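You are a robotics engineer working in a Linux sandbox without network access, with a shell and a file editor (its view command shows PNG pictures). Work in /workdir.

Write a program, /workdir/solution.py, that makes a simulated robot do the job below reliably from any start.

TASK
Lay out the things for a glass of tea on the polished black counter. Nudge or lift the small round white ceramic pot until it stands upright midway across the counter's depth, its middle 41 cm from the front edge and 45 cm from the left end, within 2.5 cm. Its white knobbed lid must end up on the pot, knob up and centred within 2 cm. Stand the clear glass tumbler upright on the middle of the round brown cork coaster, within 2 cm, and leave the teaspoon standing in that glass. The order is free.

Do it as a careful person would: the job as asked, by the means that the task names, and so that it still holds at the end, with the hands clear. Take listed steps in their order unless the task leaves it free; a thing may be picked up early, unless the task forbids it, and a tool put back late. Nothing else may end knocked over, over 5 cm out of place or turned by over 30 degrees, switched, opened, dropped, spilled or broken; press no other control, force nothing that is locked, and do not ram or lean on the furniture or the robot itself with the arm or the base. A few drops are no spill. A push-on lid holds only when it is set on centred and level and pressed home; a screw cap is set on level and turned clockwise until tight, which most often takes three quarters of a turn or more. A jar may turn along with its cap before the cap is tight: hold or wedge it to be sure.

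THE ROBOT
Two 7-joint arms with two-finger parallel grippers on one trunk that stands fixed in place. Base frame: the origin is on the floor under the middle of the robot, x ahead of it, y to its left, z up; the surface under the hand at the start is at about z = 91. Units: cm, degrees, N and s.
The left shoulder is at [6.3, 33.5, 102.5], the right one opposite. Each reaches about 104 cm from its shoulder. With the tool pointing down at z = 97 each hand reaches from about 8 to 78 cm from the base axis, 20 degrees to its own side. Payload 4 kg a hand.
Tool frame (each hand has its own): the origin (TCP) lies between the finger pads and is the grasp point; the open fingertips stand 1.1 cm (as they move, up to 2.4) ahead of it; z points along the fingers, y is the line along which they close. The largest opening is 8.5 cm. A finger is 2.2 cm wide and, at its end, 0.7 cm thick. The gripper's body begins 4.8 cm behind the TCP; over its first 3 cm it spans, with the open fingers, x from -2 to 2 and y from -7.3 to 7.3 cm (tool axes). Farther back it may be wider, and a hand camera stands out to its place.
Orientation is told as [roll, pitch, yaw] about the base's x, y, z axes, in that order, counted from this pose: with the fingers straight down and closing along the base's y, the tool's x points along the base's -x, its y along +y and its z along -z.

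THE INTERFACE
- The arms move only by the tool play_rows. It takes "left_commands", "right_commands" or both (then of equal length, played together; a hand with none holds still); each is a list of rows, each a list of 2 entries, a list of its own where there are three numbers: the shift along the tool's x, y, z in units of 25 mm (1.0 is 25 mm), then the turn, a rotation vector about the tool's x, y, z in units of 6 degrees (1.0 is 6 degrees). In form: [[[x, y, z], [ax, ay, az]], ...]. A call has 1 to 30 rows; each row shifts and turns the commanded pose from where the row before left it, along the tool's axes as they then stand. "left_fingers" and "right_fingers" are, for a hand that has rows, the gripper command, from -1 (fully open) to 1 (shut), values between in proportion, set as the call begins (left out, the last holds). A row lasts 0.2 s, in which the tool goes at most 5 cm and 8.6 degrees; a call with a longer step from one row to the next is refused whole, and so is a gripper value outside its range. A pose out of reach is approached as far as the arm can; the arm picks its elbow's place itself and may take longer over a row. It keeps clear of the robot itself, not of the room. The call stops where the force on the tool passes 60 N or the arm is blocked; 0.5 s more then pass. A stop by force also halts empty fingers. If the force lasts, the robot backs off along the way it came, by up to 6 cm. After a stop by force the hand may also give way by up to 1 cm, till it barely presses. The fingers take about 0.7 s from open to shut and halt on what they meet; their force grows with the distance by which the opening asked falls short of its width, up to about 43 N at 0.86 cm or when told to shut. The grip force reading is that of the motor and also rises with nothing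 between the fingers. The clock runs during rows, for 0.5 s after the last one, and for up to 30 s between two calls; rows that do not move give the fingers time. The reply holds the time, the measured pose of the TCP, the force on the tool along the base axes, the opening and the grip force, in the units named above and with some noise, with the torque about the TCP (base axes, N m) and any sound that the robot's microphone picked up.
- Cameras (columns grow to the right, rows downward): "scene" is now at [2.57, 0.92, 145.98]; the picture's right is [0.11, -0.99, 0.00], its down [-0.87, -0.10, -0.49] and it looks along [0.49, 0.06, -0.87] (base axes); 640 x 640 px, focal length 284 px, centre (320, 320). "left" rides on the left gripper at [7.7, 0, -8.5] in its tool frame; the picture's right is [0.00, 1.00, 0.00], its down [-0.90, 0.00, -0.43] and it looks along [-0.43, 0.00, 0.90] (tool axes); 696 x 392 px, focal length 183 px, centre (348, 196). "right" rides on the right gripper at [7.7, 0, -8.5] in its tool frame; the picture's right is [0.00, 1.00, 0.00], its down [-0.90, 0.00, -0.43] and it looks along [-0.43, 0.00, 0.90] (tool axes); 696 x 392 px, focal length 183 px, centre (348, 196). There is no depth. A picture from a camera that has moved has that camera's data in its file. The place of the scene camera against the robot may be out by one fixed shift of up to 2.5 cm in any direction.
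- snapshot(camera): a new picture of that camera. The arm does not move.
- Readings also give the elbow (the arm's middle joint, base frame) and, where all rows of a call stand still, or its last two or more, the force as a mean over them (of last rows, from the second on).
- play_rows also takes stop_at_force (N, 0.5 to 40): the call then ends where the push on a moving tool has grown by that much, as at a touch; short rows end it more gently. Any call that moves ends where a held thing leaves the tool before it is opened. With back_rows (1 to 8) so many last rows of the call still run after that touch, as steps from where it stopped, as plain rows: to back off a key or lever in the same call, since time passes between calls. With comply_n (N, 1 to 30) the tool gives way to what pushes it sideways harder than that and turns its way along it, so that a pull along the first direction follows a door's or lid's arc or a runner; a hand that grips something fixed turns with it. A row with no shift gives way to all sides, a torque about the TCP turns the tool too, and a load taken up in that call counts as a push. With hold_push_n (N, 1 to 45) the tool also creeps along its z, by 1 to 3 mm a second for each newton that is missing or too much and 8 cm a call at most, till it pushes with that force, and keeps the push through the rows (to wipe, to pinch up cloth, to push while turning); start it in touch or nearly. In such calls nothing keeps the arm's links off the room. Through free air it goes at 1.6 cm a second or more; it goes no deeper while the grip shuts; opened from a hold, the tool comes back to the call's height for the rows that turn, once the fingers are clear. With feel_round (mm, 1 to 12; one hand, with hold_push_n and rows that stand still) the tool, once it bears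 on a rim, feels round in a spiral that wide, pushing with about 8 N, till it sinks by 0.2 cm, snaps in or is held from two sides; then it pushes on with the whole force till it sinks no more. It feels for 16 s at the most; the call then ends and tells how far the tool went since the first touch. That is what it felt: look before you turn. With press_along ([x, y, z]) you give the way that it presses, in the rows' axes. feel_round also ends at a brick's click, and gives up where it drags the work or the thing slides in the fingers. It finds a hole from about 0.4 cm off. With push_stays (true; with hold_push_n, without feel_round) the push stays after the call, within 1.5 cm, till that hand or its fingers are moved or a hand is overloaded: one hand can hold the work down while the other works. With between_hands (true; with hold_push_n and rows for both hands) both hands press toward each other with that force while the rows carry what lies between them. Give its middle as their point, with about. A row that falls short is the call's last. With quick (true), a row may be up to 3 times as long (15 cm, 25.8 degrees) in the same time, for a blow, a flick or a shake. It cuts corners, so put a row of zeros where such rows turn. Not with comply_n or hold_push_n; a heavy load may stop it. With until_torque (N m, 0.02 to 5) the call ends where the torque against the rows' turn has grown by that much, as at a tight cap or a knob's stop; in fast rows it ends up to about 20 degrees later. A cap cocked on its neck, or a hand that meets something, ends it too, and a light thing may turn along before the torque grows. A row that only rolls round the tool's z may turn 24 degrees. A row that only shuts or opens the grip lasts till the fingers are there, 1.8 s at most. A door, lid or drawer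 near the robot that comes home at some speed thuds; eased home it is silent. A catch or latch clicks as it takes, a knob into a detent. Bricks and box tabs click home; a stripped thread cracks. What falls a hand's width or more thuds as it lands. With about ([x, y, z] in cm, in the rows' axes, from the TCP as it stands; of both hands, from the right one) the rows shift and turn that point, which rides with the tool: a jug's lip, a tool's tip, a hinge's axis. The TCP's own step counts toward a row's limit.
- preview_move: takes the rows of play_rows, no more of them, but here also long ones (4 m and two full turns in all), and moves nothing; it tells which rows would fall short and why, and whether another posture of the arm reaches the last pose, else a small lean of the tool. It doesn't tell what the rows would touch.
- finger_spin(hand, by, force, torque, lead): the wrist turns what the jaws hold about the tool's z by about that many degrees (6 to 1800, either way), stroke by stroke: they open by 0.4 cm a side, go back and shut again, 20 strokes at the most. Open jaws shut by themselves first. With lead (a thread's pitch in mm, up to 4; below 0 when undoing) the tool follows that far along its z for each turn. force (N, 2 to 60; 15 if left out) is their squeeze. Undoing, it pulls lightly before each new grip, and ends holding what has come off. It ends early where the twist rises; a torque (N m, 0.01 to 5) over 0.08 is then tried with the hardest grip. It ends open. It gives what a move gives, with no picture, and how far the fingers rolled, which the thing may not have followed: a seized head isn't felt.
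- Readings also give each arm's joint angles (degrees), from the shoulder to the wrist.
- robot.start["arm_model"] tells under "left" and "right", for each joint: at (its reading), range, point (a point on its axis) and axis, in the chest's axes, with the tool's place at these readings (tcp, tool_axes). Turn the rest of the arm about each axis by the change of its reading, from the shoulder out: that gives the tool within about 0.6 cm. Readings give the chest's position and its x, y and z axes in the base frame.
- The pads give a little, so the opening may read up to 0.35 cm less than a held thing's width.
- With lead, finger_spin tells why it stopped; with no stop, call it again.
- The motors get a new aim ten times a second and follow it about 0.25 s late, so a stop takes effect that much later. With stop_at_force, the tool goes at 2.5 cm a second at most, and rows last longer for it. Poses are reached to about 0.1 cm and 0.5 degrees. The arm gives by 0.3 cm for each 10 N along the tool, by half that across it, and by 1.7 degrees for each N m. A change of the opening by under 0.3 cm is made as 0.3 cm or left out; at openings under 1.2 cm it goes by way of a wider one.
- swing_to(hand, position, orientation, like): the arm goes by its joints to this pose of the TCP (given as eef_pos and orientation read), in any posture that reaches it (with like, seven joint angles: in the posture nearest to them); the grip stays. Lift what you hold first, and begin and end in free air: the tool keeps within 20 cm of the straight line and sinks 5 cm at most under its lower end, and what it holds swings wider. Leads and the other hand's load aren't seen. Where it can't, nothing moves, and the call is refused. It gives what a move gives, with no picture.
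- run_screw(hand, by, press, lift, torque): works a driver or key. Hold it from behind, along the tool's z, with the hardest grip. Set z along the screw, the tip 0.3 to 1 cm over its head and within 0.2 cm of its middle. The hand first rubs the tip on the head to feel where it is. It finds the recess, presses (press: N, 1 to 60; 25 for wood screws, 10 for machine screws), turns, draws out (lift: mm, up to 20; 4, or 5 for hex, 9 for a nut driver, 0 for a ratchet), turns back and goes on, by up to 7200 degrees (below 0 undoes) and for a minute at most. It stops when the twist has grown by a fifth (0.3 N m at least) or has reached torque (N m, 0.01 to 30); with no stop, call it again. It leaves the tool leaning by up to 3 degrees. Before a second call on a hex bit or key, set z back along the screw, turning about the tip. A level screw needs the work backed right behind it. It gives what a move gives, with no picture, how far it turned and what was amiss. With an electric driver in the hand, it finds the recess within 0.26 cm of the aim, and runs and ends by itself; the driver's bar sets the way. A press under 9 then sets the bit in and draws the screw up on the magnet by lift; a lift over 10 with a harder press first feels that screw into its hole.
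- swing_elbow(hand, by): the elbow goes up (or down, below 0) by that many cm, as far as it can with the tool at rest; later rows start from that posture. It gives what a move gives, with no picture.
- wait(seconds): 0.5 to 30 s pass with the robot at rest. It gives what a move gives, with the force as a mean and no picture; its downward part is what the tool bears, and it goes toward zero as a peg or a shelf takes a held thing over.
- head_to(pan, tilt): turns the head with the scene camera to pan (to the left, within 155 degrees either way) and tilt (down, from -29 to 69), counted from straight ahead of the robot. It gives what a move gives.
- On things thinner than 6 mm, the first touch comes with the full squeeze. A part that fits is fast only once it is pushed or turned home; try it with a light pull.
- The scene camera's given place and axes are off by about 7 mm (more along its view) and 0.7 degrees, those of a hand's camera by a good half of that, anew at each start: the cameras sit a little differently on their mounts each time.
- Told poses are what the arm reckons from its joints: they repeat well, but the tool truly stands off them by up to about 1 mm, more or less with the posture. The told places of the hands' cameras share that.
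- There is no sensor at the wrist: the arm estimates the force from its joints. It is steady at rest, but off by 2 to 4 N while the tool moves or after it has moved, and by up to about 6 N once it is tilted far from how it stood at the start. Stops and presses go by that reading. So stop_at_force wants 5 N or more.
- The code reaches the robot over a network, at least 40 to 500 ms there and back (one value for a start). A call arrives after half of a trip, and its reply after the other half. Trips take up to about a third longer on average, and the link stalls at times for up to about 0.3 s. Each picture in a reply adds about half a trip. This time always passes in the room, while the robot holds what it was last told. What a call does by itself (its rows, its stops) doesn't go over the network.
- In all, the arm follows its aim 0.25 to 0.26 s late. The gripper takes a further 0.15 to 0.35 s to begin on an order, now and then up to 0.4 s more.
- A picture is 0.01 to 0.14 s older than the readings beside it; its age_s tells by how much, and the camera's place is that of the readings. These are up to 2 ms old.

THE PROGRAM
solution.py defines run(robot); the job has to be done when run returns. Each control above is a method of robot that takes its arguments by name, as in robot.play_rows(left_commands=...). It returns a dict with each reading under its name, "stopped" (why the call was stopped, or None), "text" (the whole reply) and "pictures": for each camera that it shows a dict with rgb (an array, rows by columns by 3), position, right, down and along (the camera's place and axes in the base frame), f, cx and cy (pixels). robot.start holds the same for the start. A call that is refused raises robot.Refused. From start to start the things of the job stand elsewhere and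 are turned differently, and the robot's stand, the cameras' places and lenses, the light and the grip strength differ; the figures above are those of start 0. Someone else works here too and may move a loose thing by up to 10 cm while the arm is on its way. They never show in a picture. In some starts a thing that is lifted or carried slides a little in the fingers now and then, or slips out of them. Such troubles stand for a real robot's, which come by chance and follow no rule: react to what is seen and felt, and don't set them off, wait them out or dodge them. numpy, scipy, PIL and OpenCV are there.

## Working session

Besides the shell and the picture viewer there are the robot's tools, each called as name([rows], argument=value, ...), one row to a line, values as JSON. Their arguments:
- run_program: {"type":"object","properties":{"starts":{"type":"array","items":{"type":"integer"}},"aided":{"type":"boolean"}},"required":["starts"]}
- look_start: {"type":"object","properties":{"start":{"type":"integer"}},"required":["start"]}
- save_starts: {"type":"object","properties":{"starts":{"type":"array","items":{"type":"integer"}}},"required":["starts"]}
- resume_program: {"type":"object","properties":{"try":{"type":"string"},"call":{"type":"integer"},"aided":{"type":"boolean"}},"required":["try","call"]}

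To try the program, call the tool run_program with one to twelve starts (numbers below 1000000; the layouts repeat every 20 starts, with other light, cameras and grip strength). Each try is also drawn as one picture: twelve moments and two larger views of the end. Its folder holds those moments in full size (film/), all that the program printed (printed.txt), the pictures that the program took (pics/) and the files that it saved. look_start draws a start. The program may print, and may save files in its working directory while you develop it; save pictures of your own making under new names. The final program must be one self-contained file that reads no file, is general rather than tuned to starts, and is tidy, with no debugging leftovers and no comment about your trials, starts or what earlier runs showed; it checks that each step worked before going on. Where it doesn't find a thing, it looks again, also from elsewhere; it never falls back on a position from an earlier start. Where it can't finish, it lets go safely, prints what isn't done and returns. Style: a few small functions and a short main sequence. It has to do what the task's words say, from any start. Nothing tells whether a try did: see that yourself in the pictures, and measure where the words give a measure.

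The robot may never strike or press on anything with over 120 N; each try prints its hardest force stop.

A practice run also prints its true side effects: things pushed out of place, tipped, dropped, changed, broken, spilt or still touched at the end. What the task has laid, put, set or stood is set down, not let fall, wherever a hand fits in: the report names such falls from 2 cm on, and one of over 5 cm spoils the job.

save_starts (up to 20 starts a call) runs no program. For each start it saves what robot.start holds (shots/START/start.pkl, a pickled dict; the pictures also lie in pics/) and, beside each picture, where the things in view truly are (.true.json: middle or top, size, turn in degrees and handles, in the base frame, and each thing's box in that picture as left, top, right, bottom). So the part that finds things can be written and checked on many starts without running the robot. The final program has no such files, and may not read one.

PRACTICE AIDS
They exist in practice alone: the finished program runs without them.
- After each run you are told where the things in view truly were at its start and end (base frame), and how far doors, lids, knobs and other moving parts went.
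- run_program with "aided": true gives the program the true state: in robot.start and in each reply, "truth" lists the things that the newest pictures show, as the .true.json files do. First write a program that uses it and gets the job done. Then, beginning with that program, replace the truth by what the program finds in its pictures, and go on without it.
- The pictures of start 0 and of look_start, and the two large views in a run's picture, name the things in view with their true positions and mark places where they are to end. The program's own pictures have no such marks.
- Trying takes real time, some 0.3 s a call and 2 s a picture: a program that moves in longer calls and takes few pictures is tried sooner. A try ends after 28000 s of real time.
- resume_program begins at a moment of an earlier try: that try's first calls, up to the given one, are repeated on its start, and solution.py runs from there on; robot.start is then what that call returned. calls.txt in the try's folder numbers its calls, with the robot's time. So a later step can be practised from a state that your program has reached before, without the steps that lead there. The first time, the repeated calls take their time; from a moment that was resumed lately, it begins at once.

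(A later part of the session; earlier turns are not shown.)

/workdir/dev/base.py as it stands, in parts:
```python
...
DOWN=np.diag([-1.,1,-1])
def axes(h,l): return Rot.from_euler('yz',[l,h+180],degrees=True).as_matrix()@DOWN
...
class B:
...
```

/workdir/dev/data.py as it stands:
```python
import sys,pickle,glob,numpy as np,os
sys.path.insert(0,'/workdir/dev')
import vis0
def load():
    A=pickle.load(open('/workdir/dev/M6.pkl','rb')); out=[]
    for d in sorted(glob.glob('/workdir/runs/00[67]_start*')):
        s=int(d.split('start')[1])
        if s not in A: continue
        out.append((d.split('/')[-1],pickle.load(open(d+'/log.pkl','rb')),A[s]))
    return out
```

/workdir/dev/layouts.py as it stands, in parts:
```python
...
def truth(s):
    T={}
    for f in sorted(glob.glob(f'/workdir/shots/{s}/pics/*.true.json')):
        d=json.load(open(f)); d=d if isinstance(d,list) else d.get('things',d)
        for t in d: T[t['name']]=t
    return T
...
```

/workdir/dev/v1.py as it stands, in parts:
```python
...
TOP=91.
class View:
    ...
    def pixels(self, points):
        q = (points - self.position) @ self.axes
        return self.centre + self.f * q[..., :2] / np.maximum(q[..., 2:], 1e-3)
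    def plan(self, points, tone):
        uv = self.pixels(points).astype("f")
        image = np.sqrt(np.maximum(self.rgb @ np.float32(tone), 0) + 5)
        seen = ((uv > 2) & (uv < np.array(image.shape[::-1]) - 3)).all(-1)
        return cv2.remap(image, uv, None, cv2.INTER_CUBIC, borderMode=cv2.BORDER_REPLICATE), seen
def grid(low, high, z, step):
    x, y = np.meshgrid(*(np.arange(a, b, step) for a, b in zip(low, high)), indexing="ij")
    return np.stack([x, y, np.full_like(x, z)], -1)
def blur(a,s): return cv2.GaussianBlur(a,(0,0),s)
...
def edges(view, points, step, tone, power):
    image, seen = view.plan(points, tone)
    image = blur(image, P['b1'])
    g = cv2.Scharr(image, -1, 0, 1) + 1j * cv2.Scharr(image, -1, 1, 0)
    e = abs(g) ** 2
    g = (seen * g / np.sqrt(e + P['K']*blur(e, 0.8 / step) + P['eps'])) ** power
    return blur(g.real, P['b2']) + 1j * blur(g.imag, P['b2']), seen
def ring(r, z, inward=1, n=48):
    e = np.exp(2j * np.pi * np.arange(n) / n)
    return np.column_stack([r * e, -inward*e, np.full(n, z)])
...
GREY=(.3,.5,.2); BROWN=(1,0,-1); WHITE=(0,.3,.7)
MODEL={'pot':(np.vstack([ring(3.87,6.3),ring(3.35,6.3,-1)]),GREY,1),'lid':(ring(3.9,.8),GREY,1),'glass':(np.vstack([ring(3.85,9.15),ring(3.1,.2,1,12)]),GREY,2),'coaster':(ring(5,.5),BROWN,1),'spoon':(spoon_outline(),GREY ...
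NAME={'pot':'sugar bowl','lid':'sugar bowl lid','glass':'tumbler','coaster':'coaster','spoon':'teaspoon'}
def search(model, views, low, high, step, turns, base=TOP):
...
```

```bash
cd /workdir; cat >> dev/v1.py <<'E'
def on_counter(v, uv):
    rays = np.column_stack([(uv - v.centre) / v.f, np.ones(len(uv))]) @ v.axes.T
    return v.position[:2] + rays[:, :2] * (TOP - v.position[2]) / rays[:, 2:]
def grain(view, points):
    image, seen = view.plan(points, GREY)
    image = np.log(np.maximum(image,1))
    fine = blur(image, 0.8) - blur(image, 4)
    return fine, seen & (image < np.log(12))
import itertools
def calibrate(pictures):
    mount = np.zeros(6)
    for step, reach in (0.25, 12), (0.2, 4):
        points = grid((20,-55),(85,55), TOP, step)
        views = [View(p, mount) for p in pictures]
        grains = [grain(v, points) for v in views]
        pairs = []
        h=14
        for i, j in itertools.combinations(range(len(views)), 2):
            (a,oa),(b,ob)=grains[i],grains[j]
            here,there=[],[]
            for r,c in itertools.product(*(range(h+reach,n-h-reach,h) for n in a.shape)):
                w=np.s_[r-h:r+h+1,c-h:c+h+1]; W=np.s_[r-h-reach:r+h+reach+1,c-h-reach:c+h+reach+1]
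                if not(oa[w].all() and ob[w].all()):continue
                s=cv2.matchTemplate(b[W],a[w],cv2.TM_CCOEFF_NORMED)
                _,best,_,(u,v)=cv2.minMaxLoc(s)
                if best<.6 or not(0<u<2*reach and 0<v<2*reach):continue
                sub=lambda l,m,r:.5*(l-r)/(l-2*m+r-1e-9)
                d=np.array([v-reach+sub(*s[v-1:v+2,u]),u-reach+sub(*s[v,u-1:u+2]),0])*step
                here.append(points[r,c]);there.append(points[r,c]+d)
            if len(here)>3:pairs.append((i,j,views[i].pixels(np.array(here)),views[j].pixels(np.array(there))))
        def err(m):
            V=[View(p,m) for p in pictures]
            return np.concatenate([(on_counter(V[i],a)-on_counter(V[j],b)).ravel() for i,j,a,b in pairs]+[m*.05])
        r=least_squares(err,mount,loss='cauchy',f_scale=.1); mount=r.x
    print(mount.round(2),len(r.fun)//2,np.median(abs(r.fun)).round(3))
    return mount
def peak(S,G,step):
    k,i,j=np.unravel_index(S.argmax(),S.shape); p=G[i,j,:2].copy(); s=S[k]
    sub=lambda l,m,r:.5*(l-r)/(l-2*m+r-1e-9)
    if 0<i<s.shape[0]-1 and 0<j<s.shape[1]-1: p+=step*np.array([sub(*s[i-1:i+2,j]),sub(*s[i,j-1:j+2])])
    return p,k,S.max()
E
cat > /tmp/c.py <<'E'
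import sys; sys.path.insert(0,'dev')
from v1 import *
import data,pickle,time
C={}
for d,L,A in data.load():
    print(d); t=time.time()
    C[d]={c:calibrate([l['pic'] for l in L if l['cam']==c and l['tag'] in('start','survey')]) for c in('left','right')}
print(time.time()-t)
pickle.dump(C,open('dev/C.pkl','wb'))
E
python3 /tmp/c.py | tail -22
cat > /tmp/d3.py <<'E'
import sys; sys.path.insert(0,'dev')
from v1 import *
import data,pickle
C=pickle.load(open('dev/C.pkl','rb'))
D=data.load()
def cases(n):
    for d,L,A in D:
        for l in L:
            if l['tag']==NAME[n]: yield d,View(l['pic'],C[d][l['cam']]),l['truth'][NAME[n]],l
if __name__=='__main__':
  for n,m in MODEL.items():
    R=[]
    for d,v,t,l in cases(n):
        c=np.array(t['centre'][:2]); turns=np.arange(0,360,4) if n=='spoon' else [0]
        S,G=search(m,[v],c-11,c+11,.2,turns); B=S.max(0); dd=np.linalg.norm(G[...,:2]-c,axis=-1)
        tr=t['yaw']+np.arange(-6,7,1) if n=='spoon' else [0]
        p,k,s=peak(*search(m,[v],c-1,c+1,.1,tr),.1)
        x=np.cross(v.axes[:,0],[0,0,1])[:2]; x=-x/np.linalg.norm(x)
        R.append([B[dd<1.5].max(),B[dd>3].max(),s,(p-c)@x,(p-c)@[-x[1],x[0]],k-6 if n=='spoon' else 0,v.position[2]])
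    R=np.array(R); print(n,len(R)); 
    for nm,r in zip(['true','false','fine','ex','ey','eyaw'],R.T): print('  ',nm,np.round(np.percentile(r,[0,10,50,90,100]),2), np.round(r.std(),3))
    print('   ratio',np.sort(R[:,0]/R[:,1])[:5].round(2))
E
python3 /tmp/d3.py
```

```text
006_start7
[ 0.36 -0.39  0.54  0.1  -0.32  0.07] 760 0.034
[ 0.05 -0.38 -0.41  0.31 -0.   -0.05] 965 0.033
006_start8
[ 0.06 -0.14 -0.13 -0.03 -0.34  0.13] 963 0.027
[-0.22 -0.15  0.51  0.61  0.26 -0.12] 726 0.031
006_start9
[-0.33  0.24  0.68 -0.45 -0.14 -0.11] 881 0.024
[-0.15  0.22 -0.93 -0.    0.29 -0.02] 952 0.014
007_start3
[-0.09 -0.23 -0.19 -0.12  0.13 -0.13] 737 0.014
[ 0.16 -0.11  0.53  0.27 -0.23 -0.03] 616 0.024
007_start5
[ 0.08  0.23  0.22  0.25 -0.07  0.03] 723 0.026
[ 0.24  0.    0.26 -0.27 -0.15 -0.1 ] 531 0.021
007_start6
[ 0.03  0.12  0.06  0.25 -0.12 -0.31] 536 0.03
[ 0.01  0.05 -0.11  0.4   0.02  0.24] 607 0.03
007_start9
[-0.32  0.23  0.69 -0.48 -0.14 -0.15] 663 0.025
[-0.15  0.22 -0.9  -0.02  0.29 -0.02] 660 0.014
1.0251545906066895
pot 27
   true [0.37 0.39 0.43 0.47 0.49] 0.03
   false [0.14 0.15 0.17 0.18 0.21] 0.014
   fine [0.35 0.4  0.45 0.52 0.57] 0.053
   ex [-0.4  -0.27 -0.16 -0.07 -0.03] 0.091
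   ey [-0.23 -0.18 -0.15 -0.05 -0.03] 0.049
   eyaw [0. 0. 0. 0. 0.] 0.0
   ratio [1.92 2.13 2.2  2.28 2.29]
lid 27
   true [0.63 0.66 0.71 0.75 0.77] 0.036
   false [0.28 0.31 0.37 0.45 0.48] 0.049
   fine [0.69 0.72 0.77 0.84 0.85] 0.047
   ex [-0.25 -0.2  -0.05  0.01  0.08] 0.083
   ey [-0.14 -0.08 -0.02  0.07  0.09] 0.06
   eyaw [0. 0. 0. 0. 0.] 0.0
   ratio [1.4  1.43 1.57 1.58 1.58]
glass 26
   true [0.13 0.16 0.24 0.28 0.33] 0.048
   false [0.13 0.14 0.16 0.22 0.24] 0.03
   fine [0.25 0.29 0.32 0.37 0.41] 0.032
   ex [-0.21 -0.1   0.    0.12  0.14] 0.084
   ey [-0.24 -0.19 -0.06  0.1   0.26] 0.122
   eyaw [0. 0. 0. 0. 0.] 0.0
   ratio [0.63 0.89 0.94 0.95 1.03]
coaster 11
   true [0.81 0.81 0.82 0.83 0.83] 0.005
   false [0.13 0.16 0.19 0.26 0.43] 0.077
   fine [0.85 0.85 0.86 0.88 0.89] 0.011
   ex [-0.13 -0.12  0.01  0.06  0.13] 0.076
   ey [-0.18 -0.08  0.    0.12  0.15] 0.087
   eyaw [0. 0. 0. 0. 0.] 0.0
   ratio [1.91 3.09 3.14 3.33 3.91]
spoon 26
   true [0.3  0.36 0.42 0.47 0.48] 0.048
   false [0.26 0.28 0.3  0.34 0.35] 0.022
   fine [0.4  0.44 0.5  0.56 0.57] 0.046
   ex [-0.34 -0.18 -0.04  0.06  0.22] 0.111
   ey [-0.19 -0.14 -0.03  0.07  0.18] 0.091
   eyaw [-1. -1.  0.  1.  1.] 0.615
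   ratio [1.   1.09 1.1  1.11 1.11]
```

```bash
cd /workdir; cat > /tmp/e.py <<'E'
import sys; sys.path.insert(0,'dev'); sys.path.insert(0,'/tmp')
from d3 import *
rows=[]
for n,z in (('pot',6.3),('glass',9.15)):
    ims=[]
    for d,v,t,l in list(cases(n))[::3][:8]:
        c=np.array(t['centre'][:2]); G=grid(c-5.5,c+5.5,91+z,.04)[:275,:275]
        im=cv2.remap(v.rgb,v.pixels(G).astype('f'),None,cv2.INTER_CUBIC)[:,:,::-1].copy()
        for a in np.radians(np.arange(0,360,15)): cv2.circle(im,(int(137.5+3.87/.04*np.cos(a)),int(137.5+3.87/.04*np.sin(a))),1,(0,0,255),-1)
        ims.append(im[::-1,::-1])
    rows+= [np.hstack(ims[:4]),np.hstack(ims[4:8])]
cv2.imwrite('pics/sheet.png',np.vstack(rows))
E
python3 /tmp/e.py
```

```text
(no output)
```

View /workdir/pics/sheet.png

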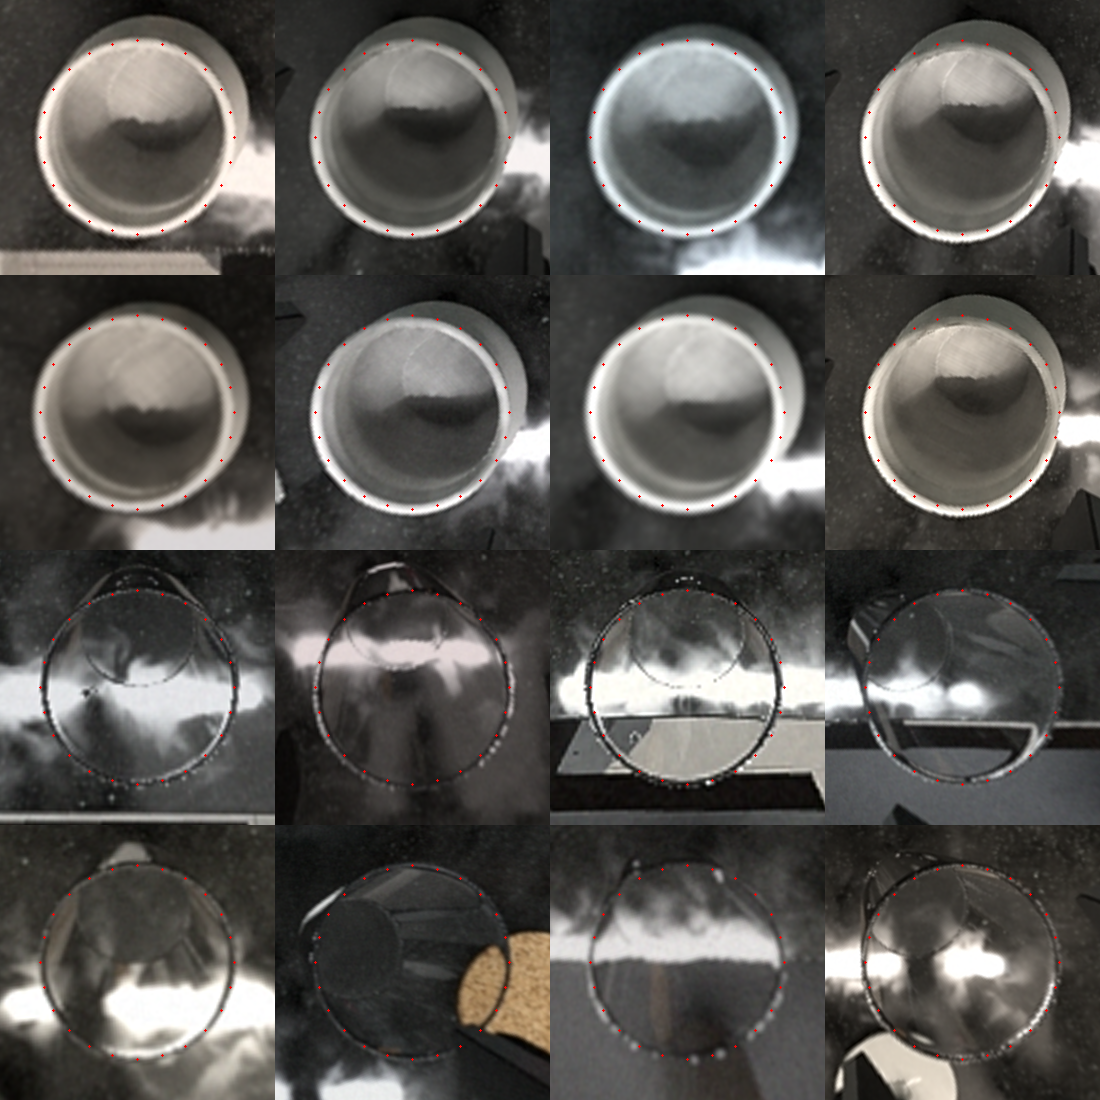

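```bash
cd /workdir; cat > /tmp/f.py <<'E'
import sys; sys.path.insert(0,'dev'); sys.path.insert(0,'/tmp')
from d3 import *
import matplotlib; matplotlib.use('Agg'); import matplotlib.pyplot as plt
fig,ax=plt.subplots(1,4,figsize=(16,8))
for a,(n,power,H,tone) in zip(ax,(('pot',1,7.2,GREY),('glass',2,10,GREY),('lid',1,4,GREY),('coaster',1,1.5,BROWN))):
    rs=np.arange(.2,5.5,.05); zs=np.arange(0,H,.1); M=np.zeros((len(zs),len(rs))); N=0
    e=np.exp(2j*np.pi*np.arange(48)/48)
    for d,v,t,l in cases(n):
        c=np.array(t['centre'][:2]); N+=1
        for k,z in enumerate(zs):
            g,_=edges(v,grid(c-6,c+6,91+z,.08),.08,tone,power); q=(rs[:,None]*e+6+6j)/.08
            s=lambda x:cv2.remap(x.astype('f'),q.imag.astype('f'),q.real.astype('f'),cv2.INTER_LINEAR)
            M[k]+=((s(g.real)+1j*s(g.imag))*np.conj(-e)**power).real.mean(1)
    M/=N; a.imshow(M,origin='lower',extent=[rs[0],rs[-1],-.05,zs[-1]+.05],cmap='RdBu_r',vmin=-abs(M).max(),vmax=abs(M).max()); a.set_title(n)
    from scipy.ndimage import maximum_filter
    A=abs(M); pk=np.argwhere((maximum_filter(A,5)==A)&(A>.3*A.max()))
    print(n,[(round(rs[j],2),round(zs[i],1),round(M[i,j],2)) for i,j in pk])
plt.tight_layout(); plt.savefig('pics/sheet.png',dpi=70)
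E
python3 /tmp/f.py | sed 's/np.float64//g'
```

```text
Traceback (most recent call last):
  File "/tmp/f.py", line 3, in <module>
    import matplotlib; matplotlib.use('Agg'); import matplotlib.pyplot as plt
    ^^^^^^^^^^^^^^^^^
ModuleNotFoundError: No module named 'matplotlib'
```

```bash
cd /workdir; sed -i '/matplotlib/d;/^fig,ax/d;/plt\./d' /tmp/f.py; sed -i 's/zip(ax,/zip(range(4),/; s/; a.imshow.*//' /tmp/f.py; python3 /tmp/f.py | sed 's/np.float64//g'
```

```text
pot [((1.45), (0.0), (0.25)), ((1.2), (0.6), (0.25)), ((4.5), (3.7), (0.3)), ((3.35), (5.3), (-0.33)), ((1.05), (5.7), (-0.25)), ((0.9), (6.0), (-0.25)), ((3.5), (6.5), (-0.49)), ((1.35), (6.6), (-0.21)), ((3.9), (6.6), (0.66))]
glass [((3.5), (0.9), (0.19)), ((3.9), (9.2), (0.38))]
lid [((0.65), (0.3), (-0.37)), ((1.25), (0.7), (-0.3)), ((3.95), (1.0), (0.74)), ((1.3), (1.9), (-0.29)), ((1.1), (2.6), (-0.29)), ((0.7), (3.1), (0.38))]
coaster [((5.05), (0.6), (0.87))]
```

```bash
cd /workdir; cat > /tmp/d4.py <<'E'
import sys; sys.path.insert(0,'dev'); sys.path.insert(0,'/tmp')
from d3 import *
import v1
M={'pot':(np.vstack([ring(3.9,6.5),ring(3.45,6.5,-1)]),GREY,1),'lid':(ring(3.95,1.),GREY,1),'glass':(ring(3.9,9.2,1,72),GREY,2),'coaster':(ring(5.05,.6),BROWN,1),'spoon':MODEL['spoon']}
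def test(n,m,step=.12):
    R=[]
    for d,v,t,l in cases(n):
        c=np.array(t['centre'][:2]); turns=np.arange(0,360,3) if n=='spoon' else [0]
        S,G=search(m,[v],c-11,c+11,step,turns); B=S.max(0); dd=np.linalg.norm(G[...,:2]-c,axis=-1)
        tr=t['yaw']+np.arange(-6,7,1) if n=='spoon' else [0]
        p,k,s=peak(*search(m,[v],c-1,c+1,.08,tr),.08)
        x=np.cross(v.axes[:,0],[0,0,1])[:2]; x=-x/np.linalg.norm(x)
        R.append([B[dd<1.5].max(),B[dd>3].max(),s,(p-c)@x,(p-c)@[-x[1],x[0]],k-6 if n=='spoon' else 0,v.position[2]])
    R=np.array(R); print(n,len(R)); 
    for nm,r in zip(['true','false','fine','ex','ey'],R.T): print('  ',nm,np.round(np.percentile(r,[0,10,50,90,100]),2), np.round(r.std(),3))
    print('   ratio',np.sort(R[:,0]/R[:,1])[:5].round(2))
if __name__=='__main__':
  for n,m in M.items(): test(n,m)
E
python3 /tmp/d4.py
```

```text
pot 27
   true [0.5  0.51 0.58 0.63 0.66] 0.044
   false [0.13 0.14 0.15 0.18 0.2 ] 0.017
   fine [0.53 0.56 0.64 0.7  0.73] 0.056
   ex [-0.23 -0.15 -0.03  0.04  0.05] 0.073
   ey [-0.15 -0.13 -0.08 -0.01  0.02] 0.051
   ratio [2.8  2.85 2.93 3.08 3.37]
lid 27
   true [0.66 0.71 0.77 0.84 0.87] 0.052
   false [0.26 0.28 0.34 0.38 0.43] 0.039
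   fine [0.67 0.72 0.8  0.89 0.91] 0.062
   ex [-0.23 -0.11  0.    0.09  0.15] 0.088
   ey [-0.23 -0.09 -0.03  0.06  0.09] 0.07
   ratio [1.66 1.75 1.82 2.02 2.1 ]
glass 26
   true [0.23 0.31 0.36 0.43 0.45] 0.051
   false [0.15 0.17 0.2  0.26 0.28] 0.035
   fine [0.29 0.38 0.42 0.47 0.52] 0.046
   ex [-0.12 -0.1  -0.01  0.12  0.27] 0.092
   ey [-0.14 -0.11 -0.03  0.12  0.14] 0.083
   ratio [1.16 1.23 1.28 1.32 1.33]
coaster 11
   true [0.87 0.87 0.88 0.88 0.88] 0.004
   false [0.12 0.14 0.17 0.25 0.38] 0.07
   fine [0.89 0.89 0.9  0.9  0.91] 0.005
   ex [-0.11 -0.1   0.03  0.09  0.15] 0.079
   ey [-0.19 -0.08 -0.01  0.13  0.15] 0.09
   ratio [2.27 3.49 3.82 4.   5.01]
spoon 26
   true [0.38 0.41 0.48 0.53 0.55] 0.045
   false [0.26 0.29 0.31 0.34 0.34] 0.021
   fine [0.43 0.45 0.51 0.57 0.6 ] 0.047
   ex [-0.29 -0.16 -0.06  0.02  0.18] 0.092
   ey [-0.18 -0.14 -0.03  0.1   0.15] 0.086
   ratio [1.15 1.22 1.25 1.31 1.32]
```

```bash
cd /workdir; cat > /tmp/g.py <<'E'
import sys; sys.path.insert(0,'dev')
import data,numpy as np
from base import *
rows=[]
for d,L,A in data.load():
    for l in L:
        if 'rep' not in l or l['cam']=='scene': continue
        h=l['cam']; r=l['rep']; s=1 if h=='left' else -1
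        R=Rot.from_euler('xyz',r[h+'_orientation'],degrees=True).as_matrix()@DOWN; p=np.array(r[h+'_eef_pos']); S=np.array([6.3,33.5*s,102.5])
        W=p-31*R[:,2]-S; dd=np.linalg.norm(W); el=np.arcsin(W[2]/dd)+np.arccos(np.clip((42.1**2+dd**2-31.4**2)/(2*42.1*dd),-1,1)); az=np.arctan2(W[1],W[0])
        E=42.1*np.array([np.cos(el)*np.cos(az),np.cos(el)*np.sin(az),np.sin(el)]); f=(W-E)/31.4
        q6=np.degrees(np.arccos(f@R[:,2])); q7=np.degrees(np.arctan2(f@R[:,1],f@R[:,0]))
        e=np.array(r[h+'_elbow'])-S; side=(e-E)@[-np.sin(az),np.cos(az),0]*s; q=r[h+'_joint angles']
        rows.append((h,round(np.degrees(el)),round(np.degrees(az)),round(dd),round(side,1),round(e[1]*s+33.5),round(q6),q[5],round(q7*s),q[6],l['tag'],d[:3]))
for h in('left','right'):
    R=sorted(set(r for r in rows if r[0]==h),key=lambda r:r[1]); seen=set()
    print('el az d side elbowy q6nom q6 q7nom q7')
    for r in R:
        k=(r[1]//3,r[2]//25,int(r[4]//3))
        if k in seen: continue
        seen.add(k); print(*r)
E
python3 /tmp/g.py
```

```text
el az d side elbowy q6nom q6 q7nom q7
left 39 -35 71 -2.3 13 75 78.7 117 -113.6 teaspoon over 007
left 39 -35 67 -3.5 12 62 67.9 103 -97.9 teaspoon in 007
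left 41 -21 72 -0.6 22 99 98.9 0 2.1 sugar bowl lid set 007
left 41 -21 72 0.9 23 98 98.5 0 -0.4 sugar bowl lid set 007
left 42 -60 73 -1.0 6 119 117.3 -77 80.3 teaspoon over 007
left 42 -21 72 1.0 23 98 98.2 0 -0.5 sugar bowl lid set 007
left 42 -20 72 -1.4 21 97 97.9 0 3.4 sugar bowl lid set 007
left 43 -27 65 1.1 20 59 58.8 98 -99.0 teaspoon in 007
left 44 -30 66 -3.5 15 66 72.6 101 -96.9 teaspoon set 007
left 45 -13 66 -2.7 24 81 86.1 88 -84.8 teaspoon set 007
left 45 -28 69 0.3 20 71 71.3 113 -112.3 teaspoon over 007
left 48 -36 66 0.2 17 68 68.1 0 1.1 sugar bowl 006
left 49 -23 64 1.1 24 65 64.4 98 -98.7 teaspoon set 007
left 54 -52 63 -1.3 13 71 70.8 0 3.3 sugar bowl 007
left 56 -33 61 -4.6 17 69 69.8 0 10.8 sugar bowl 006
left 57 -33 65 -3.9 18 81 81.7 0 8.3 sugar bowl 006
left 58 -29 61 -2.7 20 69 69.7 0 6.3 sugar bowl 006
left 59 -33 54 -14.0 9 87 89.8 168 -140.7 teaspoon 007
left 60 -26 58 -5.7 19 66 67.7 1 12.1 sugar bowl lid 006
left 60 -17 58 -6.0 22 66 67.9 0 13.3 sugar bowl lid 006
left 62 -15 56 -1.9 27 65 65.6 -1 5.7 teaspoon 006
left 63 -34 57 2.7 25 64 64.7 0 -4.2 sugar bowl 007
left 63 -25 56 -2.7 23 61 61.1 0 7.2 sugar bowl lid 007
left 64 -33 59 -12.2 12 103 104.4 167 -142.0 teaspoon held 007
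left 64 -49 57 -3.9 17 70 70.2 0 8.6 sugar bowl 006
left 66 -23 56 -4.1 23 71 71.5 0 9.0 sugar bowl 006
left 66 -25 60 -2.3 24 73 73.6 0 5.8 sugar bowl lid held 007
left 66 -27 56 2.4 28 63 63.2 0 -3.6 sugar bowl 007
left 67 5 53 -2.4 33 67 67.3 0 6.0 teaspoon 006
left 67 -55 54 3.3 22 68 68.3 0 -5.3 sugar bowl lid 006
left 69 -49 59 0.1 22 75 75.0 0 1.3 sugar bowl held 007
left 69 -55 57 2.9 23 78 78.5 0 -4.3 sugar bowl lid 006
left 69 5 56 -1.8 33 77 77.3 0 4.7 teaspoon 006
left 70 -19 52 -8.4 21 68 70.2 0 17.7 sugar bowl lid 006
left 71 -37 50 -4.1 22 65 65.4 0 9.9 teaspoon 006
left 71 -15 51 -6.0 24 67 68.7 0 13.0 sugar bowl lid 006
left 72 -27 51 2.1 30 60 60.3 0 -3.4 sugar bowl 007
left 72 -19 55 -7.8 22 78 80.0 0 15.7 sugar bowl lid 006
left 72 -34 52 -0.4 26 70 70.1 0 2.5 sugar bowl 006
left 73 1 54 -2.3 31 77 77.9 0 5.2 sugar bowl lid 006
left 73 -61 43 -6.6 19 56 50.0 103 -88.1 teaspoon 007
left 73 -37 53 -3.8 23 76 76.3 0 8.4 teaspoon 006
left 73 -52 55 0.1 24 78 77.7 0 1.2 sugar bowl lid 006
left 73 -55 49 3.6 26 55 55.4 0 -6.3 sugar bowl lid 007
left 74 -15 54 -5.5 25 77 78.1 0 11.4 sugar bowl lid 006
left 75 -27 56 1.8 30 73 72.6 0 -2.1 sugar bowl held 007
left 75 -14 47 -0.8 30 63 63.3 0 3.2 teaspoon 006
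left 76 -55 54 3.1 27 69 69.0 0 -5.0 sugar bowl lid held 007
left 77 -46 49 -3.6 24 68 68.5 1 7.9 sugar bowl 006
left 78 9 45 -3.9 31 62 62.9 0 8.7 teaspoon 006
left 78 -14 51 -0.7 31 74 73.8 0 2.8 teaspoon 006
left 78 10 40 5.2 40 63 60.4 -124 114.8 teaspoon 007
left 79 -46 53 -3.2 26 81 81.4 0 7.5 sugar bowl 006
left 80 -61 49 -4.0 25 71 67.9 93 -85.0 teaspoon held 007
left 81 16 49 -4.8 31 74 74.5 1 9.6 teaspoon 006
left 81 9 49 -3.0 32 73 73.6 0 7.2 teaspoon 006
left 82 -8 44 -2.1 31 63 63.4 0 5.3 sugar bowl lid 006
left 83 -26 42 -2.1 29 61 61.0 0 5.9 teaspoon 006
left 83 -19 42 0.1 32 61 61.1 0 1.2 teaspoon 006
left 84 11 46 2.8 37 81 79.7 -116 112.3 teaspoon held 007
left 84 -5 59 0.6 34 98 98.5 -84 84.7 survey 006
left 84 -12 42 -0.1 33 63 62.6 0 1.7 sugar bowl lid 006
left 86 -26 46 -1.1 31 73 73.0 0 3.2 teaspoon 006
left 87 -20 46 0.0 33 72 72.3 0 0.9 teaspoon 006
left 89 -6 56 -0.2 33 98 97.8 6 -4.6 survey 007
left 90 -39 39 -0.0 33 62 62.2 0 1.6 sugar bowl lid 006
left 93 -8 45 -0.1 34 66 66.5 0 1.5 sugar bowl lid held 007
left 93 -39 44 0.3 35 74 74.0 0 1.1 sugar bowl lid 006
left 93 0 37 3.0 36 60 60.3 0 -4.5 teaspoon 006
left 95 4 35 2.7 36 60 60.6 0 -4.3 teaspoon 006
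left 96 -1 41 5.4 39 73 74.0 1 -9.6 teaspoon 006
left 99 4 40 4.5 38 73 73.6 0 -7.8 teaspoon 006
left 111 -47 47 -2.1 43 86 84.4 46 -41.5 survey 006
left 111 -45 48 -12.0 34 86 83.1 45 -20.9 survey 006
left 111 -46 47 -7.9 38 86 82.9 45 -29.5 survey 006
left 111 -45 47 -3.5 42 85 83.6 44 -36.9 survey 006
left 111 -47 47 -12.4 34 85 82.4 46 -21.2 survey 006
el az d side elbowy q6nom q6 q7nom q7
right 43 23 72 -3.2 18 108 109.8 0 7.3 tumbler over 007
right 45 23 70 -4.4 18 100 101.9 0 9.3 tumbler set 007
right 51 18 67 -2.2 23 77 77.3 0 5.8 coaster 006
right 56 24 67 -2.7 21 97 97.8 0 6.2 tumbler held 007
right 56 10 65 1.6 31 77 76.8 0 -1.3 coaster 006
right 56 23 64 -10.7 14 77 84.1 0 21.4 coaster 006
right 57 24 63 -3.3 21 83 83.3 0 7.1 tumbler 007
right 60 15 63 -4.6 24 78 79.0 0 9.8 coaster 006
right 62 24 64 -6.7 19 86 87.8 0 13.3 tumbler 006
right 63 34 61 -8.9 15 78 81.5 -1 18.2 coaster 006
right 63 8 62 -4.0 27 87 87.7 0 8.6 tumbler set 007
right 65 8 60 -8.0 23 79 81.6 0 15.8 coaster 006
right 65 55 58 -0.2 19 77 76.9 0 1.7 tumbler 007
right 66 35 57 -4.1 20 76 77.1 0 9.2 tumbler 007
right 66 55 62 -0.4 19 91 90.4 0 1.8 tumbler held 007
right 67 12 57 -2.6 28 76 75.9 0 6.1 tumbler 006
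right 67 22 59 1.1 28 80 79.5 0 -0.9 coaster 006
right 67 7 57 -7.2 24 76 78.1 0 14.6 tumbler 007
right 68 35 61 -6.9 18 87 88.7 0 14.1 tumbler 006
right 68 7 56 -12.5 19 75 81.5 0 24.7 tumbler 006
right 69 12 60 -2.5 28 86 86.6 0 6.0 tumbler 006
right 69 7 60 -11.6 20 87 92.2 0 23.0 tumbler 006
right 72 21 56 -1.8 27 80 80.1 0 4.8 coaster 006
right 74 43 52 -3.5 23 74 74.6 0 7.6 tumbler 006
right 75 -12 54 -9.3 27 79 81.5 0 18.5 coaster 006
right 76 -12 54 -5.9 30 80 81.4 0 11.9 tumbler set 007
right 76 43 57 -2.8 24 86 86.2 0 6.3 tumbler 006
right 78 0 50 -8.6 25 73 75.3 0 17.8 tumbler 006
right 80 -1 54 -7.3 26 84 86.1 0 14.5 tumbler 006
right 82 35 48 -2.2 28 72 72.0 0 5.4 tumbler 006
right 83 6 59 -1.7 31 99 98.7 -84 88.5 survey 006
right 83 5 59 0.6 34 99 98.9 -85 85.1 survey 006
right 83 5 59 4.6 38 99 99.2 -84 77.2 survey 006
right 84 2 58 -1.0 32 98 98.2 -88 90.7 survey 007
right 84 35 53 -1.8 30 84 83.8 0 4.4 tumbler 006
right 85 24 52 0.3 32 84 83.7 0 0.3 tumbler 006
right 88 1 51 0.1 34 84 83.8 0 0.9 tumbler 006
right 89 6 56 -0.2 33 98 97.7 6 -4.0 survey 007
right 94 11 44 2.4 36 77 76.9 1 -4.1 coaster 006
right 102 13 38 2.2 38 73 73.0 0 -2.8 tumbler 006
right 111 45 47 -7.5 38 85 82.7 44 -29.5 survey 006
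right 111 47 47 -1.7 44 86 84.5 47 -42.5 survey 006
right 111 46 47 -17.3 28 85 83.6 45 -9.7 survey 006
right 111 46 47 0.9 45 85 85.7 45 -45.6 survey 006
right 111 47 47 -9.9 36 86 82.5 46 -26.5 survey 006
right 111 47 47 -12.9 34 85 82.2 46 -20.2 survey 006
```

```bash
cd /workdir; cat > dev/sol.py <<'E'
"""Lay out the things for a glass of tea: glass on coaster, pot on its spot, lid on pot, spoon in glass.

A pose is [x, y, z, heading, lean] in cm and degrees. For a hand, heading is the direction of its
camera's side and lean tips the fingers toward it. For a thing, the point is the middle of its
underside, and heading and lean are those of its long axis (toward the spoon's bowl).
"""
import itertools
from collections import namedtuple

import cv2
import numpy as np
from scipy import ndimage
from scipy.optimize import least_squares
from scipy.spatial.transform import Rotation

TOP = 91.0                          # height of the counter
FROM_FRONT, FROM_LEFT = 41.0, 45.0  # the pot's spot
COASTER_TOP, GLASS_FLOOR, LID_SEAT = 0.6, 1.2, 5.8
AREA = np.array([(15.0, -65.0), (105.0, 70.0)])
UP = np.array([0, 0, 1.0, 0, 0])
DOWNWARD = np.diag([-1.0, 1.0, -1.0])
GREY, BROWN = (0.3, 0.5, 0.2), (1, 0, -1)


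class Trouble(Exception):
    """Something is not as expected, so the counter has to be looked over again."""


def axes(poses):
    """The axes (as columns) of one pose or of an array of poses."""
    poses = np.asarray(poses, float)
    angles = poses[..., [4, 3]].reshape(-1, 2) + [0, 180]
    return (Rotation.from_euler("yz", angles, degrees=True).as_matrix() @ DOWNWARD).reshape(poses.shape[:-1] + (3, 3))


def unwrap(angle, near):
    return (angle - near + 180) % 360 - 180 + near


def apart(a, b):
    return np.linalg.norm(a[..., :2] - b[..., :2], axis=-1)


class Arm:
    """One arm with its gripper and camera."""

    def __init__(self, robot, name):
        self.robot, self.name, self.readings = robot, name, robot.start
        self.side = 1 if name == "left" else -1
        self.shoulder = np.array([6.3, 33.5 * self.side, 102.5])
        self.rest = np.array([38, 32, 118, 0, 0] if name == "left" else [30, -62, 118, -30, 0], float)
        self.mount = None

    def read(self, what):
        return np.array(self.readings[f"{self.name}_{what}"])

    def azimuth(self, poses):
        return np.degrees(np.arctan2(poses[..., 1] - self.shoulder[1], poses[..., 0] - self.shoulder[0]))

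    def tool_axes(self):
        return Rotation.from_euler("xyz", self.read("orientation"), degrees=True).as_matrix() @ DOWNWARD

    def pose(self):
        position, (x, y, z) = self.read("eef_pos"), self.tool_axes().T
        heading = np.degrees(np.arctan2(y[0], -y[1])) + 180
        near = self.azimuth(position) - self.side * self.read("joint angles")[6]
        return np.r_[position, unwrap(heading + 180, near), np.degrees(np.arctan2(x[2], -z[2]))]

    def play(self, rows, **options):
        self.readings = self.robot.play_rows(**{self.name + "_commands": rows}, **options)
        return self.readings["stopped"]

    def rows(self, poses, step):
        """Rows that lead through the poses in straight lines."""
        last, frame, rows = self.pose(), self.tool_axes(), []
        for pose in poses:
            count = int(max(np.linalg.norm((pose - last)[:3]) / step, np.linalg.norm((pose - last)[3:]) / 7.5)) + 1
            for point in np.linspace(last, pose, count + 1)[1:]:
                turn = Rotation.from_matrix(frame.T @ axes(point)).as_rotvec(degrees=True)
                rows.append([(frame.T @ (point - last)[:3] / 2.5).tolist(), (turn / 6).tolist()])
                last, frame = point, axes(point)
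        return rows

    def go(self, *poses, step=4.0):
        rows = self.rows(poses, step)
        for first in range(0, len(rows), 30):
            if self.play(rows[first:first + 30]):
                raise Trouble(self.readings["stopped"])
        if np.any(abs(self.pose() - poses[-1]) > [1.5, 1.5, 1.5, 5, 5]):
            raise Trouble(f"the {self.name} hand did not get where it was sent")

    def picture(self):
        return self.robot.snapshot(camera=self.name)["pictures"][self.name]


def look_round(arms, attempt):
    pictures = {arm: [] for arm in arms}
    stops = np.array([(42, 32, 118, -90, 0), (48, 10, 118, -125, 0), (55, 20, 116, -15, 30), (38, 30, 118, 0, 0)])
    stops = stops + attempt % 3 * np.array([2, 0, 0, -10, 0])
    for part in stops[:1], stops[1:]:
        for arm in arms:
            for stop in part:
                arm.go(stop * [1, arm.side, 1, arm.side, 1])
                pictures[arm].append(arm.picture())
    return pictures


def run(robot):
    arms = [Arm(robot, "left"), Arm(robot, "right")]
    look_round(arms, 0)
E
cat > dev/wrap.py <<'E'


# ---- development wrapper ----
import pickle as _pk, sys as _sys, traceback as _tb
class _Spy:
    def __init__(s, r):
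        s._r = r; s.start = r.start; s.Refused = r.Refused; s.log = []; s.truth = {}; s.last = dict(r.start); s._note('start', {}, r.start)
    def _note(s, what, k, rep):
        for t in rep.get('truth') or []: s.truth[t['name']] = t
        s.last.update(rep)
        fr = [f for f in _tb.extract_stack()[:-2] if f.filename == _tb.extract_stack()[-1].filename]
        tag = '>'.join(f.name for f in fr[2:])
        rd = {a: b for a, b in s.last.items() if a not in ('pictures', 'truth', 'arm_model')}
        for c, p in (rep.get('pictures') or {}).items(): s.log.append(dict(tag=tag, cam=c, pic=p, truth=dict(s.truth), rep=rd))
        h = 'left' if 'left_commands' in k or k.get('camera') == 'left' else 'right'
        if what == 'play_rows':
            print(f"  [{rd['clock']:.0f}] {h[0]} {tag} n={len(k[h+'_commands'])} p={rd[h+'_eef_pos']} q67={rd[h+'_joint angles'][5:]} ely={rd[h+'_elbow'][1]} F={rd[h+'_ft_force']} o={rd[h+'_opening']}", (rep['stopped'] or '')[:110])
            if 'feel_round' in k: print('   ', rep['text'][:400])
        elif what == 'snapshot':
            print(f"  pic {len(s.log)-1} {h[0]} {tag}", {n[-5:]: (t['centre'], t['tilt']) for n, t in s.truth.items() if n in ('sugar bowl', 'sugar bowl lid', 'tumbler', 'teaspoon', 'coaster') and (t['centre'], t['tilt']) != s.__dict__.setdefault('seen', {}).get(n)})
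            s.seen = {n: (t.get('centre'), t.get('tilt')) for n, t in s.truth.items()}
    def __getattr__(s, what):
        def call(**k):
            rep = getattr(s._r, what)(**k); s._note(what, k, rep); return rep
        return call
_run = run
def run(robot):
    out = _sys.stdout; _sys.stdout = open('out.txt', 'w'); spy = _Spy(robot)
    try: _run(spy)
    finally:
        _sys.stdout.close(); _sys.stdout = out; _pk.dump(spy.log, open('log.pkl', 'wb'))
        print(''.join(l[:150].rstrip() + '\n' for l in open('out.txt') if not l.startswith('  ')), end='')
E
cat > /tmp/t.py <<'E'
import sys; sys.path.insert(0,'dev')
from sol import *
import pickle
class R: start=pickle.load(open('shots/0/start.pkl','rb'))
for n in('left','right'): print(Arm(R,n).pose())
a=Arm(R,'left')
for p in([40,0,110,30,20],[40,0,110,-100,-50]):
    a.readings=dict(a.readings); a.readings['left_orientation']=Rotation.from_matrix(axes(p)@DOWNWARD).as_euler('xyz',degrees=True); a.readings['left_joint angles']=[0]*7; print(a.pose())
E
python3 /tmp/t.py
```

```text
[  45.71    5.59  118.1  -180.      0.  ]
[ 3.4990e+01 -2.9900e+01  1.2254e+02  1.8000e+02  1.0000e-01]
[ 45.71   5.59 118.1   30.    20.  ]
[  45.71    5.59  118.1  -100.    -50.  ]
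```

```bash
cd /workdir; python3 - <<'E'
s=open('dev/sol.py').read()
s=s.replace("heading = np.degrees(np.arctan2(y[0], -y[1])) + 180","heading = np.degrees(np.arctan2(y[0], -y[1]))").replace("unwrap(heading + 180, near)","unwrap(heading, near)")
open('dev/sol.py','w').write(s)
E
python3 /tmp/t.py; cat dev/sol.py dev/wrap.py > solution.py
```

```text
[  45.71    5.59  118.1  -180.      0.  ]
[ 3.4990e+01 -2.9900e+01  1.2254e+02  1.8000e+02  1.0000e-01]
[ 45.71   5.59 118.1   30.    20.  ]
[  45.71    5.59  118.1  -100.    -50.  ]
```

run_program(starts=[20,21,32,34], aided=true)

```text
start 20: the program ran to its end; ended at 31 s after 16 calls; force stops 0; side effects: none; picture: runs/008_start20/film.png
truly, at the start (base frame, cm): sugar bowl middle [40.5, -11.3, 94.2], turned 10.0 degrees; granite counter top [62.0, -35.0, 91.0], turned -90.0 degrees; sugar bowl lid middle [36.2, 23.8, 92.8], turned -19.0 degrees; tumbler middle [31.6, -33.2, 95.6], turned 14.0 degrees; coaster middle [55.2, -36.4, 91.3], turned -159.0 degrees; teaspoon middle [31.5, 0.7, 91.8], turned -5.0 degrees; glass top [31.6, -33.2, 92.2], turned 14.0 degrees; grinder jar lid middle [77.9, -8.3, 117.2], turned 115.0 degrees; grinder jar middle [76.9, -6.1, 110.9], turned 115.0 degrees; grinder dial middle [70.2, -11.9, 98.2], turned to 0.0 degrees (shut 0.0, open 144.0); mortar middle [59.0, 27.7, 95.5], turned -90.0 degrees; mixer grinder middle [77.9, -8.3, 98.8], turned -65.0 degrees; kettle switch middle [74.3, -29.8, 94.8], turned to 0.0 degrees (shut 0.0, open 14.0); kettle lid middle [83.5, -26.5, 110.5], turned to -0.0 degrees (shut 0.0, open 82.0)
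truly, at the end (base frame, cm): sugar bowl middle [40.5, -11.3, 94.2], turned 10.0 degrees; granite counter top [62.0, -35.0, 91.0], turned -90.0 degrees; sugar bowl lid middle [36.2, 23.8, 92.8], turned -19.0 degrees; tumbler middle [31.6, -33.2, 95.6], turned 14.0 degrees; coaster middle [55.2, -36.4, 91.3], turned -159.0 degrees; teaspoon middle [31.5, 0.7, 91.8], turned -5.0 degrees; glass top [31.6, -33.2, 92.2], turned 14.0 degrees; mortar middle [59.0, 27.7, 95.5], turned -90.0 degrees; pestle middle [61.0, 39.2, 92.9], turned -2.0 degrees; top drawer middle [47.2, 29.0, 77.9], slid to 0.0 (shut 0.0, open 47.5); grinder dial middle [70.2, -11.9, 98.2], turned to 0.0 degrees (shut 0.0, open 144.0); kettle switch middle [74.3, -29.8, 94.8], turned to 0.0 degrees (shut 0.0, open 14.0)
truly, parts that move: grinder dial turns from 0 (shut) to 144 (open) degrees: 0 at the start, 0 to 0 on the way, 0 at the end; kettle switch turns from 0 (shut) to 14 (open) degrees: 0 at the start, 0 to 0 on the way, 0 at the end; kettle lid turns from 0 (shut) to 82 (open) degrees: -0 at the start, -0 to -0 on the way, -0 at the end; top drawer slides from 0 (shut) to 475 (open) mm: 0 at the start, 0 to 0 on the way, 0 at the end

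start 21: the program ran to its end; ended at 24 s after 16 calls; force stops 0; side effects: none; picture: runs/008_start21/film.png
truly, at the start (base frame, cm): sugar bowl middle [38.5, 8.8, 94.2], turned 167.0 degrees; granite counter top [62.0, -40.0, 91.0], turned -90.0 degrees; sugar bowl lid middle [29.7, 22.7, 92.8], turned 97.0 degrees; tumbler middle [34.8, -4.6, 95.6], turned -165.0 degrees; coaster middle [55.3, -25.7, 91.3], turned 24.0 degrees; teaspoon middle [34.2, 41.5, 91.8], turned 101.0 degrees; glass top [34.8, -4.6, 92.2], turned -165.0 degrees; mortar middle [49.9, 36.0, 95.5], turned -90.0 degrees; grinder dial middle [70.2, -16.9, 98.2], turned to 0.0 degrees (shut 0.0, open 144.0); grinder jar lid middle [77.9, -13.3, 117.2], turned 115.0 degrees; grinder jar middle [76.9, -11.1, 110.9], turned 115.0 degrees
truly, at the end (base frame, cm): sugar bowl middle [38.5, 8.8, 94.2], turned 167.0 degrees; granite counter top [62.0, -40.0, 91.0], turned -90.0 degrees; sugar bowl lid middle [29.7, 22.7, 92.8], turned 97.0 degrees; tumbler middle [34.8, -4.6, 95.6], turned -165.0 degrees; coaster middle [55.3, -25.7, 91.3], turned 24.0 degrees; teaspoon middle [34.2, 41.5, 91.8], turned 101.0 degrees; glass top [34.8, -4.6, 92.2], turned -165.0 degrees; mortar middle [49.9, 36.0, 95.5], turned -90.0 degrees; pestle middle [51.9, 47.5, 92.9], turned -2.0 degrees; grinder dial middle [70.2, -16.9, 98.2], turned to 0.0 degrees (shut 0.0, open 144.0); top drawer middle [47.2, 24.0, 77.9], slid to 0.0 (shut 0.0, open 47.5); grinder jar lid middle [77.9, -13.3, 117.2], turned 115.0 degrees; kettle switch middle [74.3, -34.8, 94.8], turned to 0.0 degrees (shut 0.0, open 14.0); grinder jar middle [76.9, -11.1, 110.9], turned 115.0 degrees
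truly, parts that move: grinder dial turns from 0 (shut) to 144 (open) degrees: 0 at the start, 0 to 0 on the way, 0 at the end; top drawer slides from 0 (shut) to 475 (open) mm: 0 at the start, 0 to 0 on the way, 0 at the end; kettle switch turns from 0 (shut) to 14 (open) degrees: 0 at the start, 0 to 0 on the way, 0 at the end; kettle lid turns from 0 (shut) to 82 (open) degrees: -0 at the start, -0 to -0 on the way, -0 at the end

start 32: the program ran to its end; ended at 21 s after 16 calls; force stops 0; side effects: none; picture: runs/008_start32/film.png
truly, at the start (base frame, cm): sugar bowl middle [56.5, 1.1, 94.2], turned -90.0 degrees; granite counter top [77.0, -40.0, 91.0], turned -90.0 degrees; sugar bowl lid middle [59.2, 17.5, 92.8], turned 152.0 degrees; tumbler middle [53.2, -23.6, 95.6], turned 15.0 degrees; coaster middle [69.1, -13.4, 91.3], turned -44.0 degrees; teaspoon middle [41.6, 43.6, 91.8], turned -90.0 degrees; glass top [53.2, -23.6, 92.2], turned 15.0 degrees; mortar middle [64.0, 36.0, 95.5], turned -90.0 degrees; top drawer middle [62.2, 24.0, 77.9], slid to 0.0 (shut 0.0, open 47.5); pestle middle [66.0, 47.5, 92.9], turned -2.0 degrees
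truly, at the end (base frame, cm): sugar bowl middle [56.5, 1.1, 94.2], turned -90.0 degrees; granite counter top [77.0, -40.0, 91.0], turned -90.0 degrees; sugar bowl lid middle [59.2, 17.5, 92.8], turned 152.0 degrees; tumbler middle [53.2, -23.6, 95.6], turned 15.0 degrees; coaster middle [69.1, -13.4, 91.3], turned -44.0 degrees; teaspoon middle [41.6, 43.6, 91.8], turned -90.0 degrees; glass top [53.2, -23.6, 92.2], turned 15.0 degrees; mortar middle [64.0, 36.0, 95.5], turned -90.0 degrees; pestle middle [66.0, 47.5, 92.9], turned -2.0 degrees
truly, parts that move: top drawer slides from 0 (shut) to 475 (open) mm: 0 at the start, 0 to 0 on the way, 0 at the end; grinder dial turns from 0 (shut) to 144 (open) degrees: 0 at the start, 0 to 0 on the way, 0 at the end; kettle switch turns from 0 (shut) to 14 (open) degrees: 0 at the start, 0 to 0 on the way, 0 at the end

start 34: the program ran to its end; ended at 26 s after 16 calls; force stops 0; side effects: none; picture: runs/008_start34/film.png
truly, at the start (base frame, cm): sugar bowl middle [56.7, -11.6, 94.2], turned 28.0 degrees; granite counter top [72.0, -35.0, 91.0], turned -90.0 degrees; sugar bowl lid middle [37.6, 26.8, 92.8], turned 125.0 degrees; tumbler middle [36.9, -5.4, 95.6], turned -46.0 degrees; coaster middle [77.4, -33.1, 91.3], turned -11.0 degrees; teaspoon middle [51.8, 37.6, 91.8], turned 107.0 degrees; glass top [36.9, -5.4, 92.2], turned -46.0 degrees; mortar middle [69.0, 30.8, 95.5], turned -90.0 degrees; grinder dial middle [80.2, -11.9, 98.2], turned to 0.0 degrees (shut 0.0, open 144.0); top drawer middle [57.2, 29.0, 77.9], slid to 0.0 (shut 0.0, open 47.5); pestle middle [71.0, 42.3, 92.9], turned -2.0 degrees; grinder jar middle [86.9, -6.1, 110.9], turned 115.0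 degrees; grinder jar lid middle [87.9, -8.3, 117.2], turned 115.0 degrees
truly, at the end (base frame, cm): sugar bowl middle [56.7, -11.6, 94.2], turned 28.0 degrees; granite counter top [72.0, -35.0, 91.0], turned -90.0 degrees; sugar bowl lid middle [37.6, 26.8, 92.8], turned 125.0 degrees; tumbler middle [36.9, -5.4, 95.6], turned -46.0 degrees; coaster middle [77.4, -33.1, 91.3], turned -11.0 degrees; teaspoon middle [51.8, 37.6, 91.8], turned 107.0 degrees; glass top [36.9, -5.4, 92.2], turned -46.0 degrees; mortar middle [69.0, 30.8, 95.5], turned -90.0 degrees; pestle middle [71.0, 42.3, 92.9], turned -2.0 degrees; top drawer middle [57.2, 29.0, 77.9], slid to 0.0 (shut 0.0, open 47.5)
truly, parts that move: grinder dial turns from 0 (shut) to 144 (open) degrees: 0 at the start, 0 to 0 on the way, 0 at the end; top drawer slides from 0 (shut) to 475 (open) mm: 0 at the start, 0 to 0 on the way, 0 at the end; kettle switch turns from 0 (shut) to 14 (open) degrees: 0 at the start, 0 to 0 on the way, 0 at the end; kettle lid turns from 0 (shut) to 82 (open) degrees: -0 at the start, -0 to -0 on the way, -0 at the end
```

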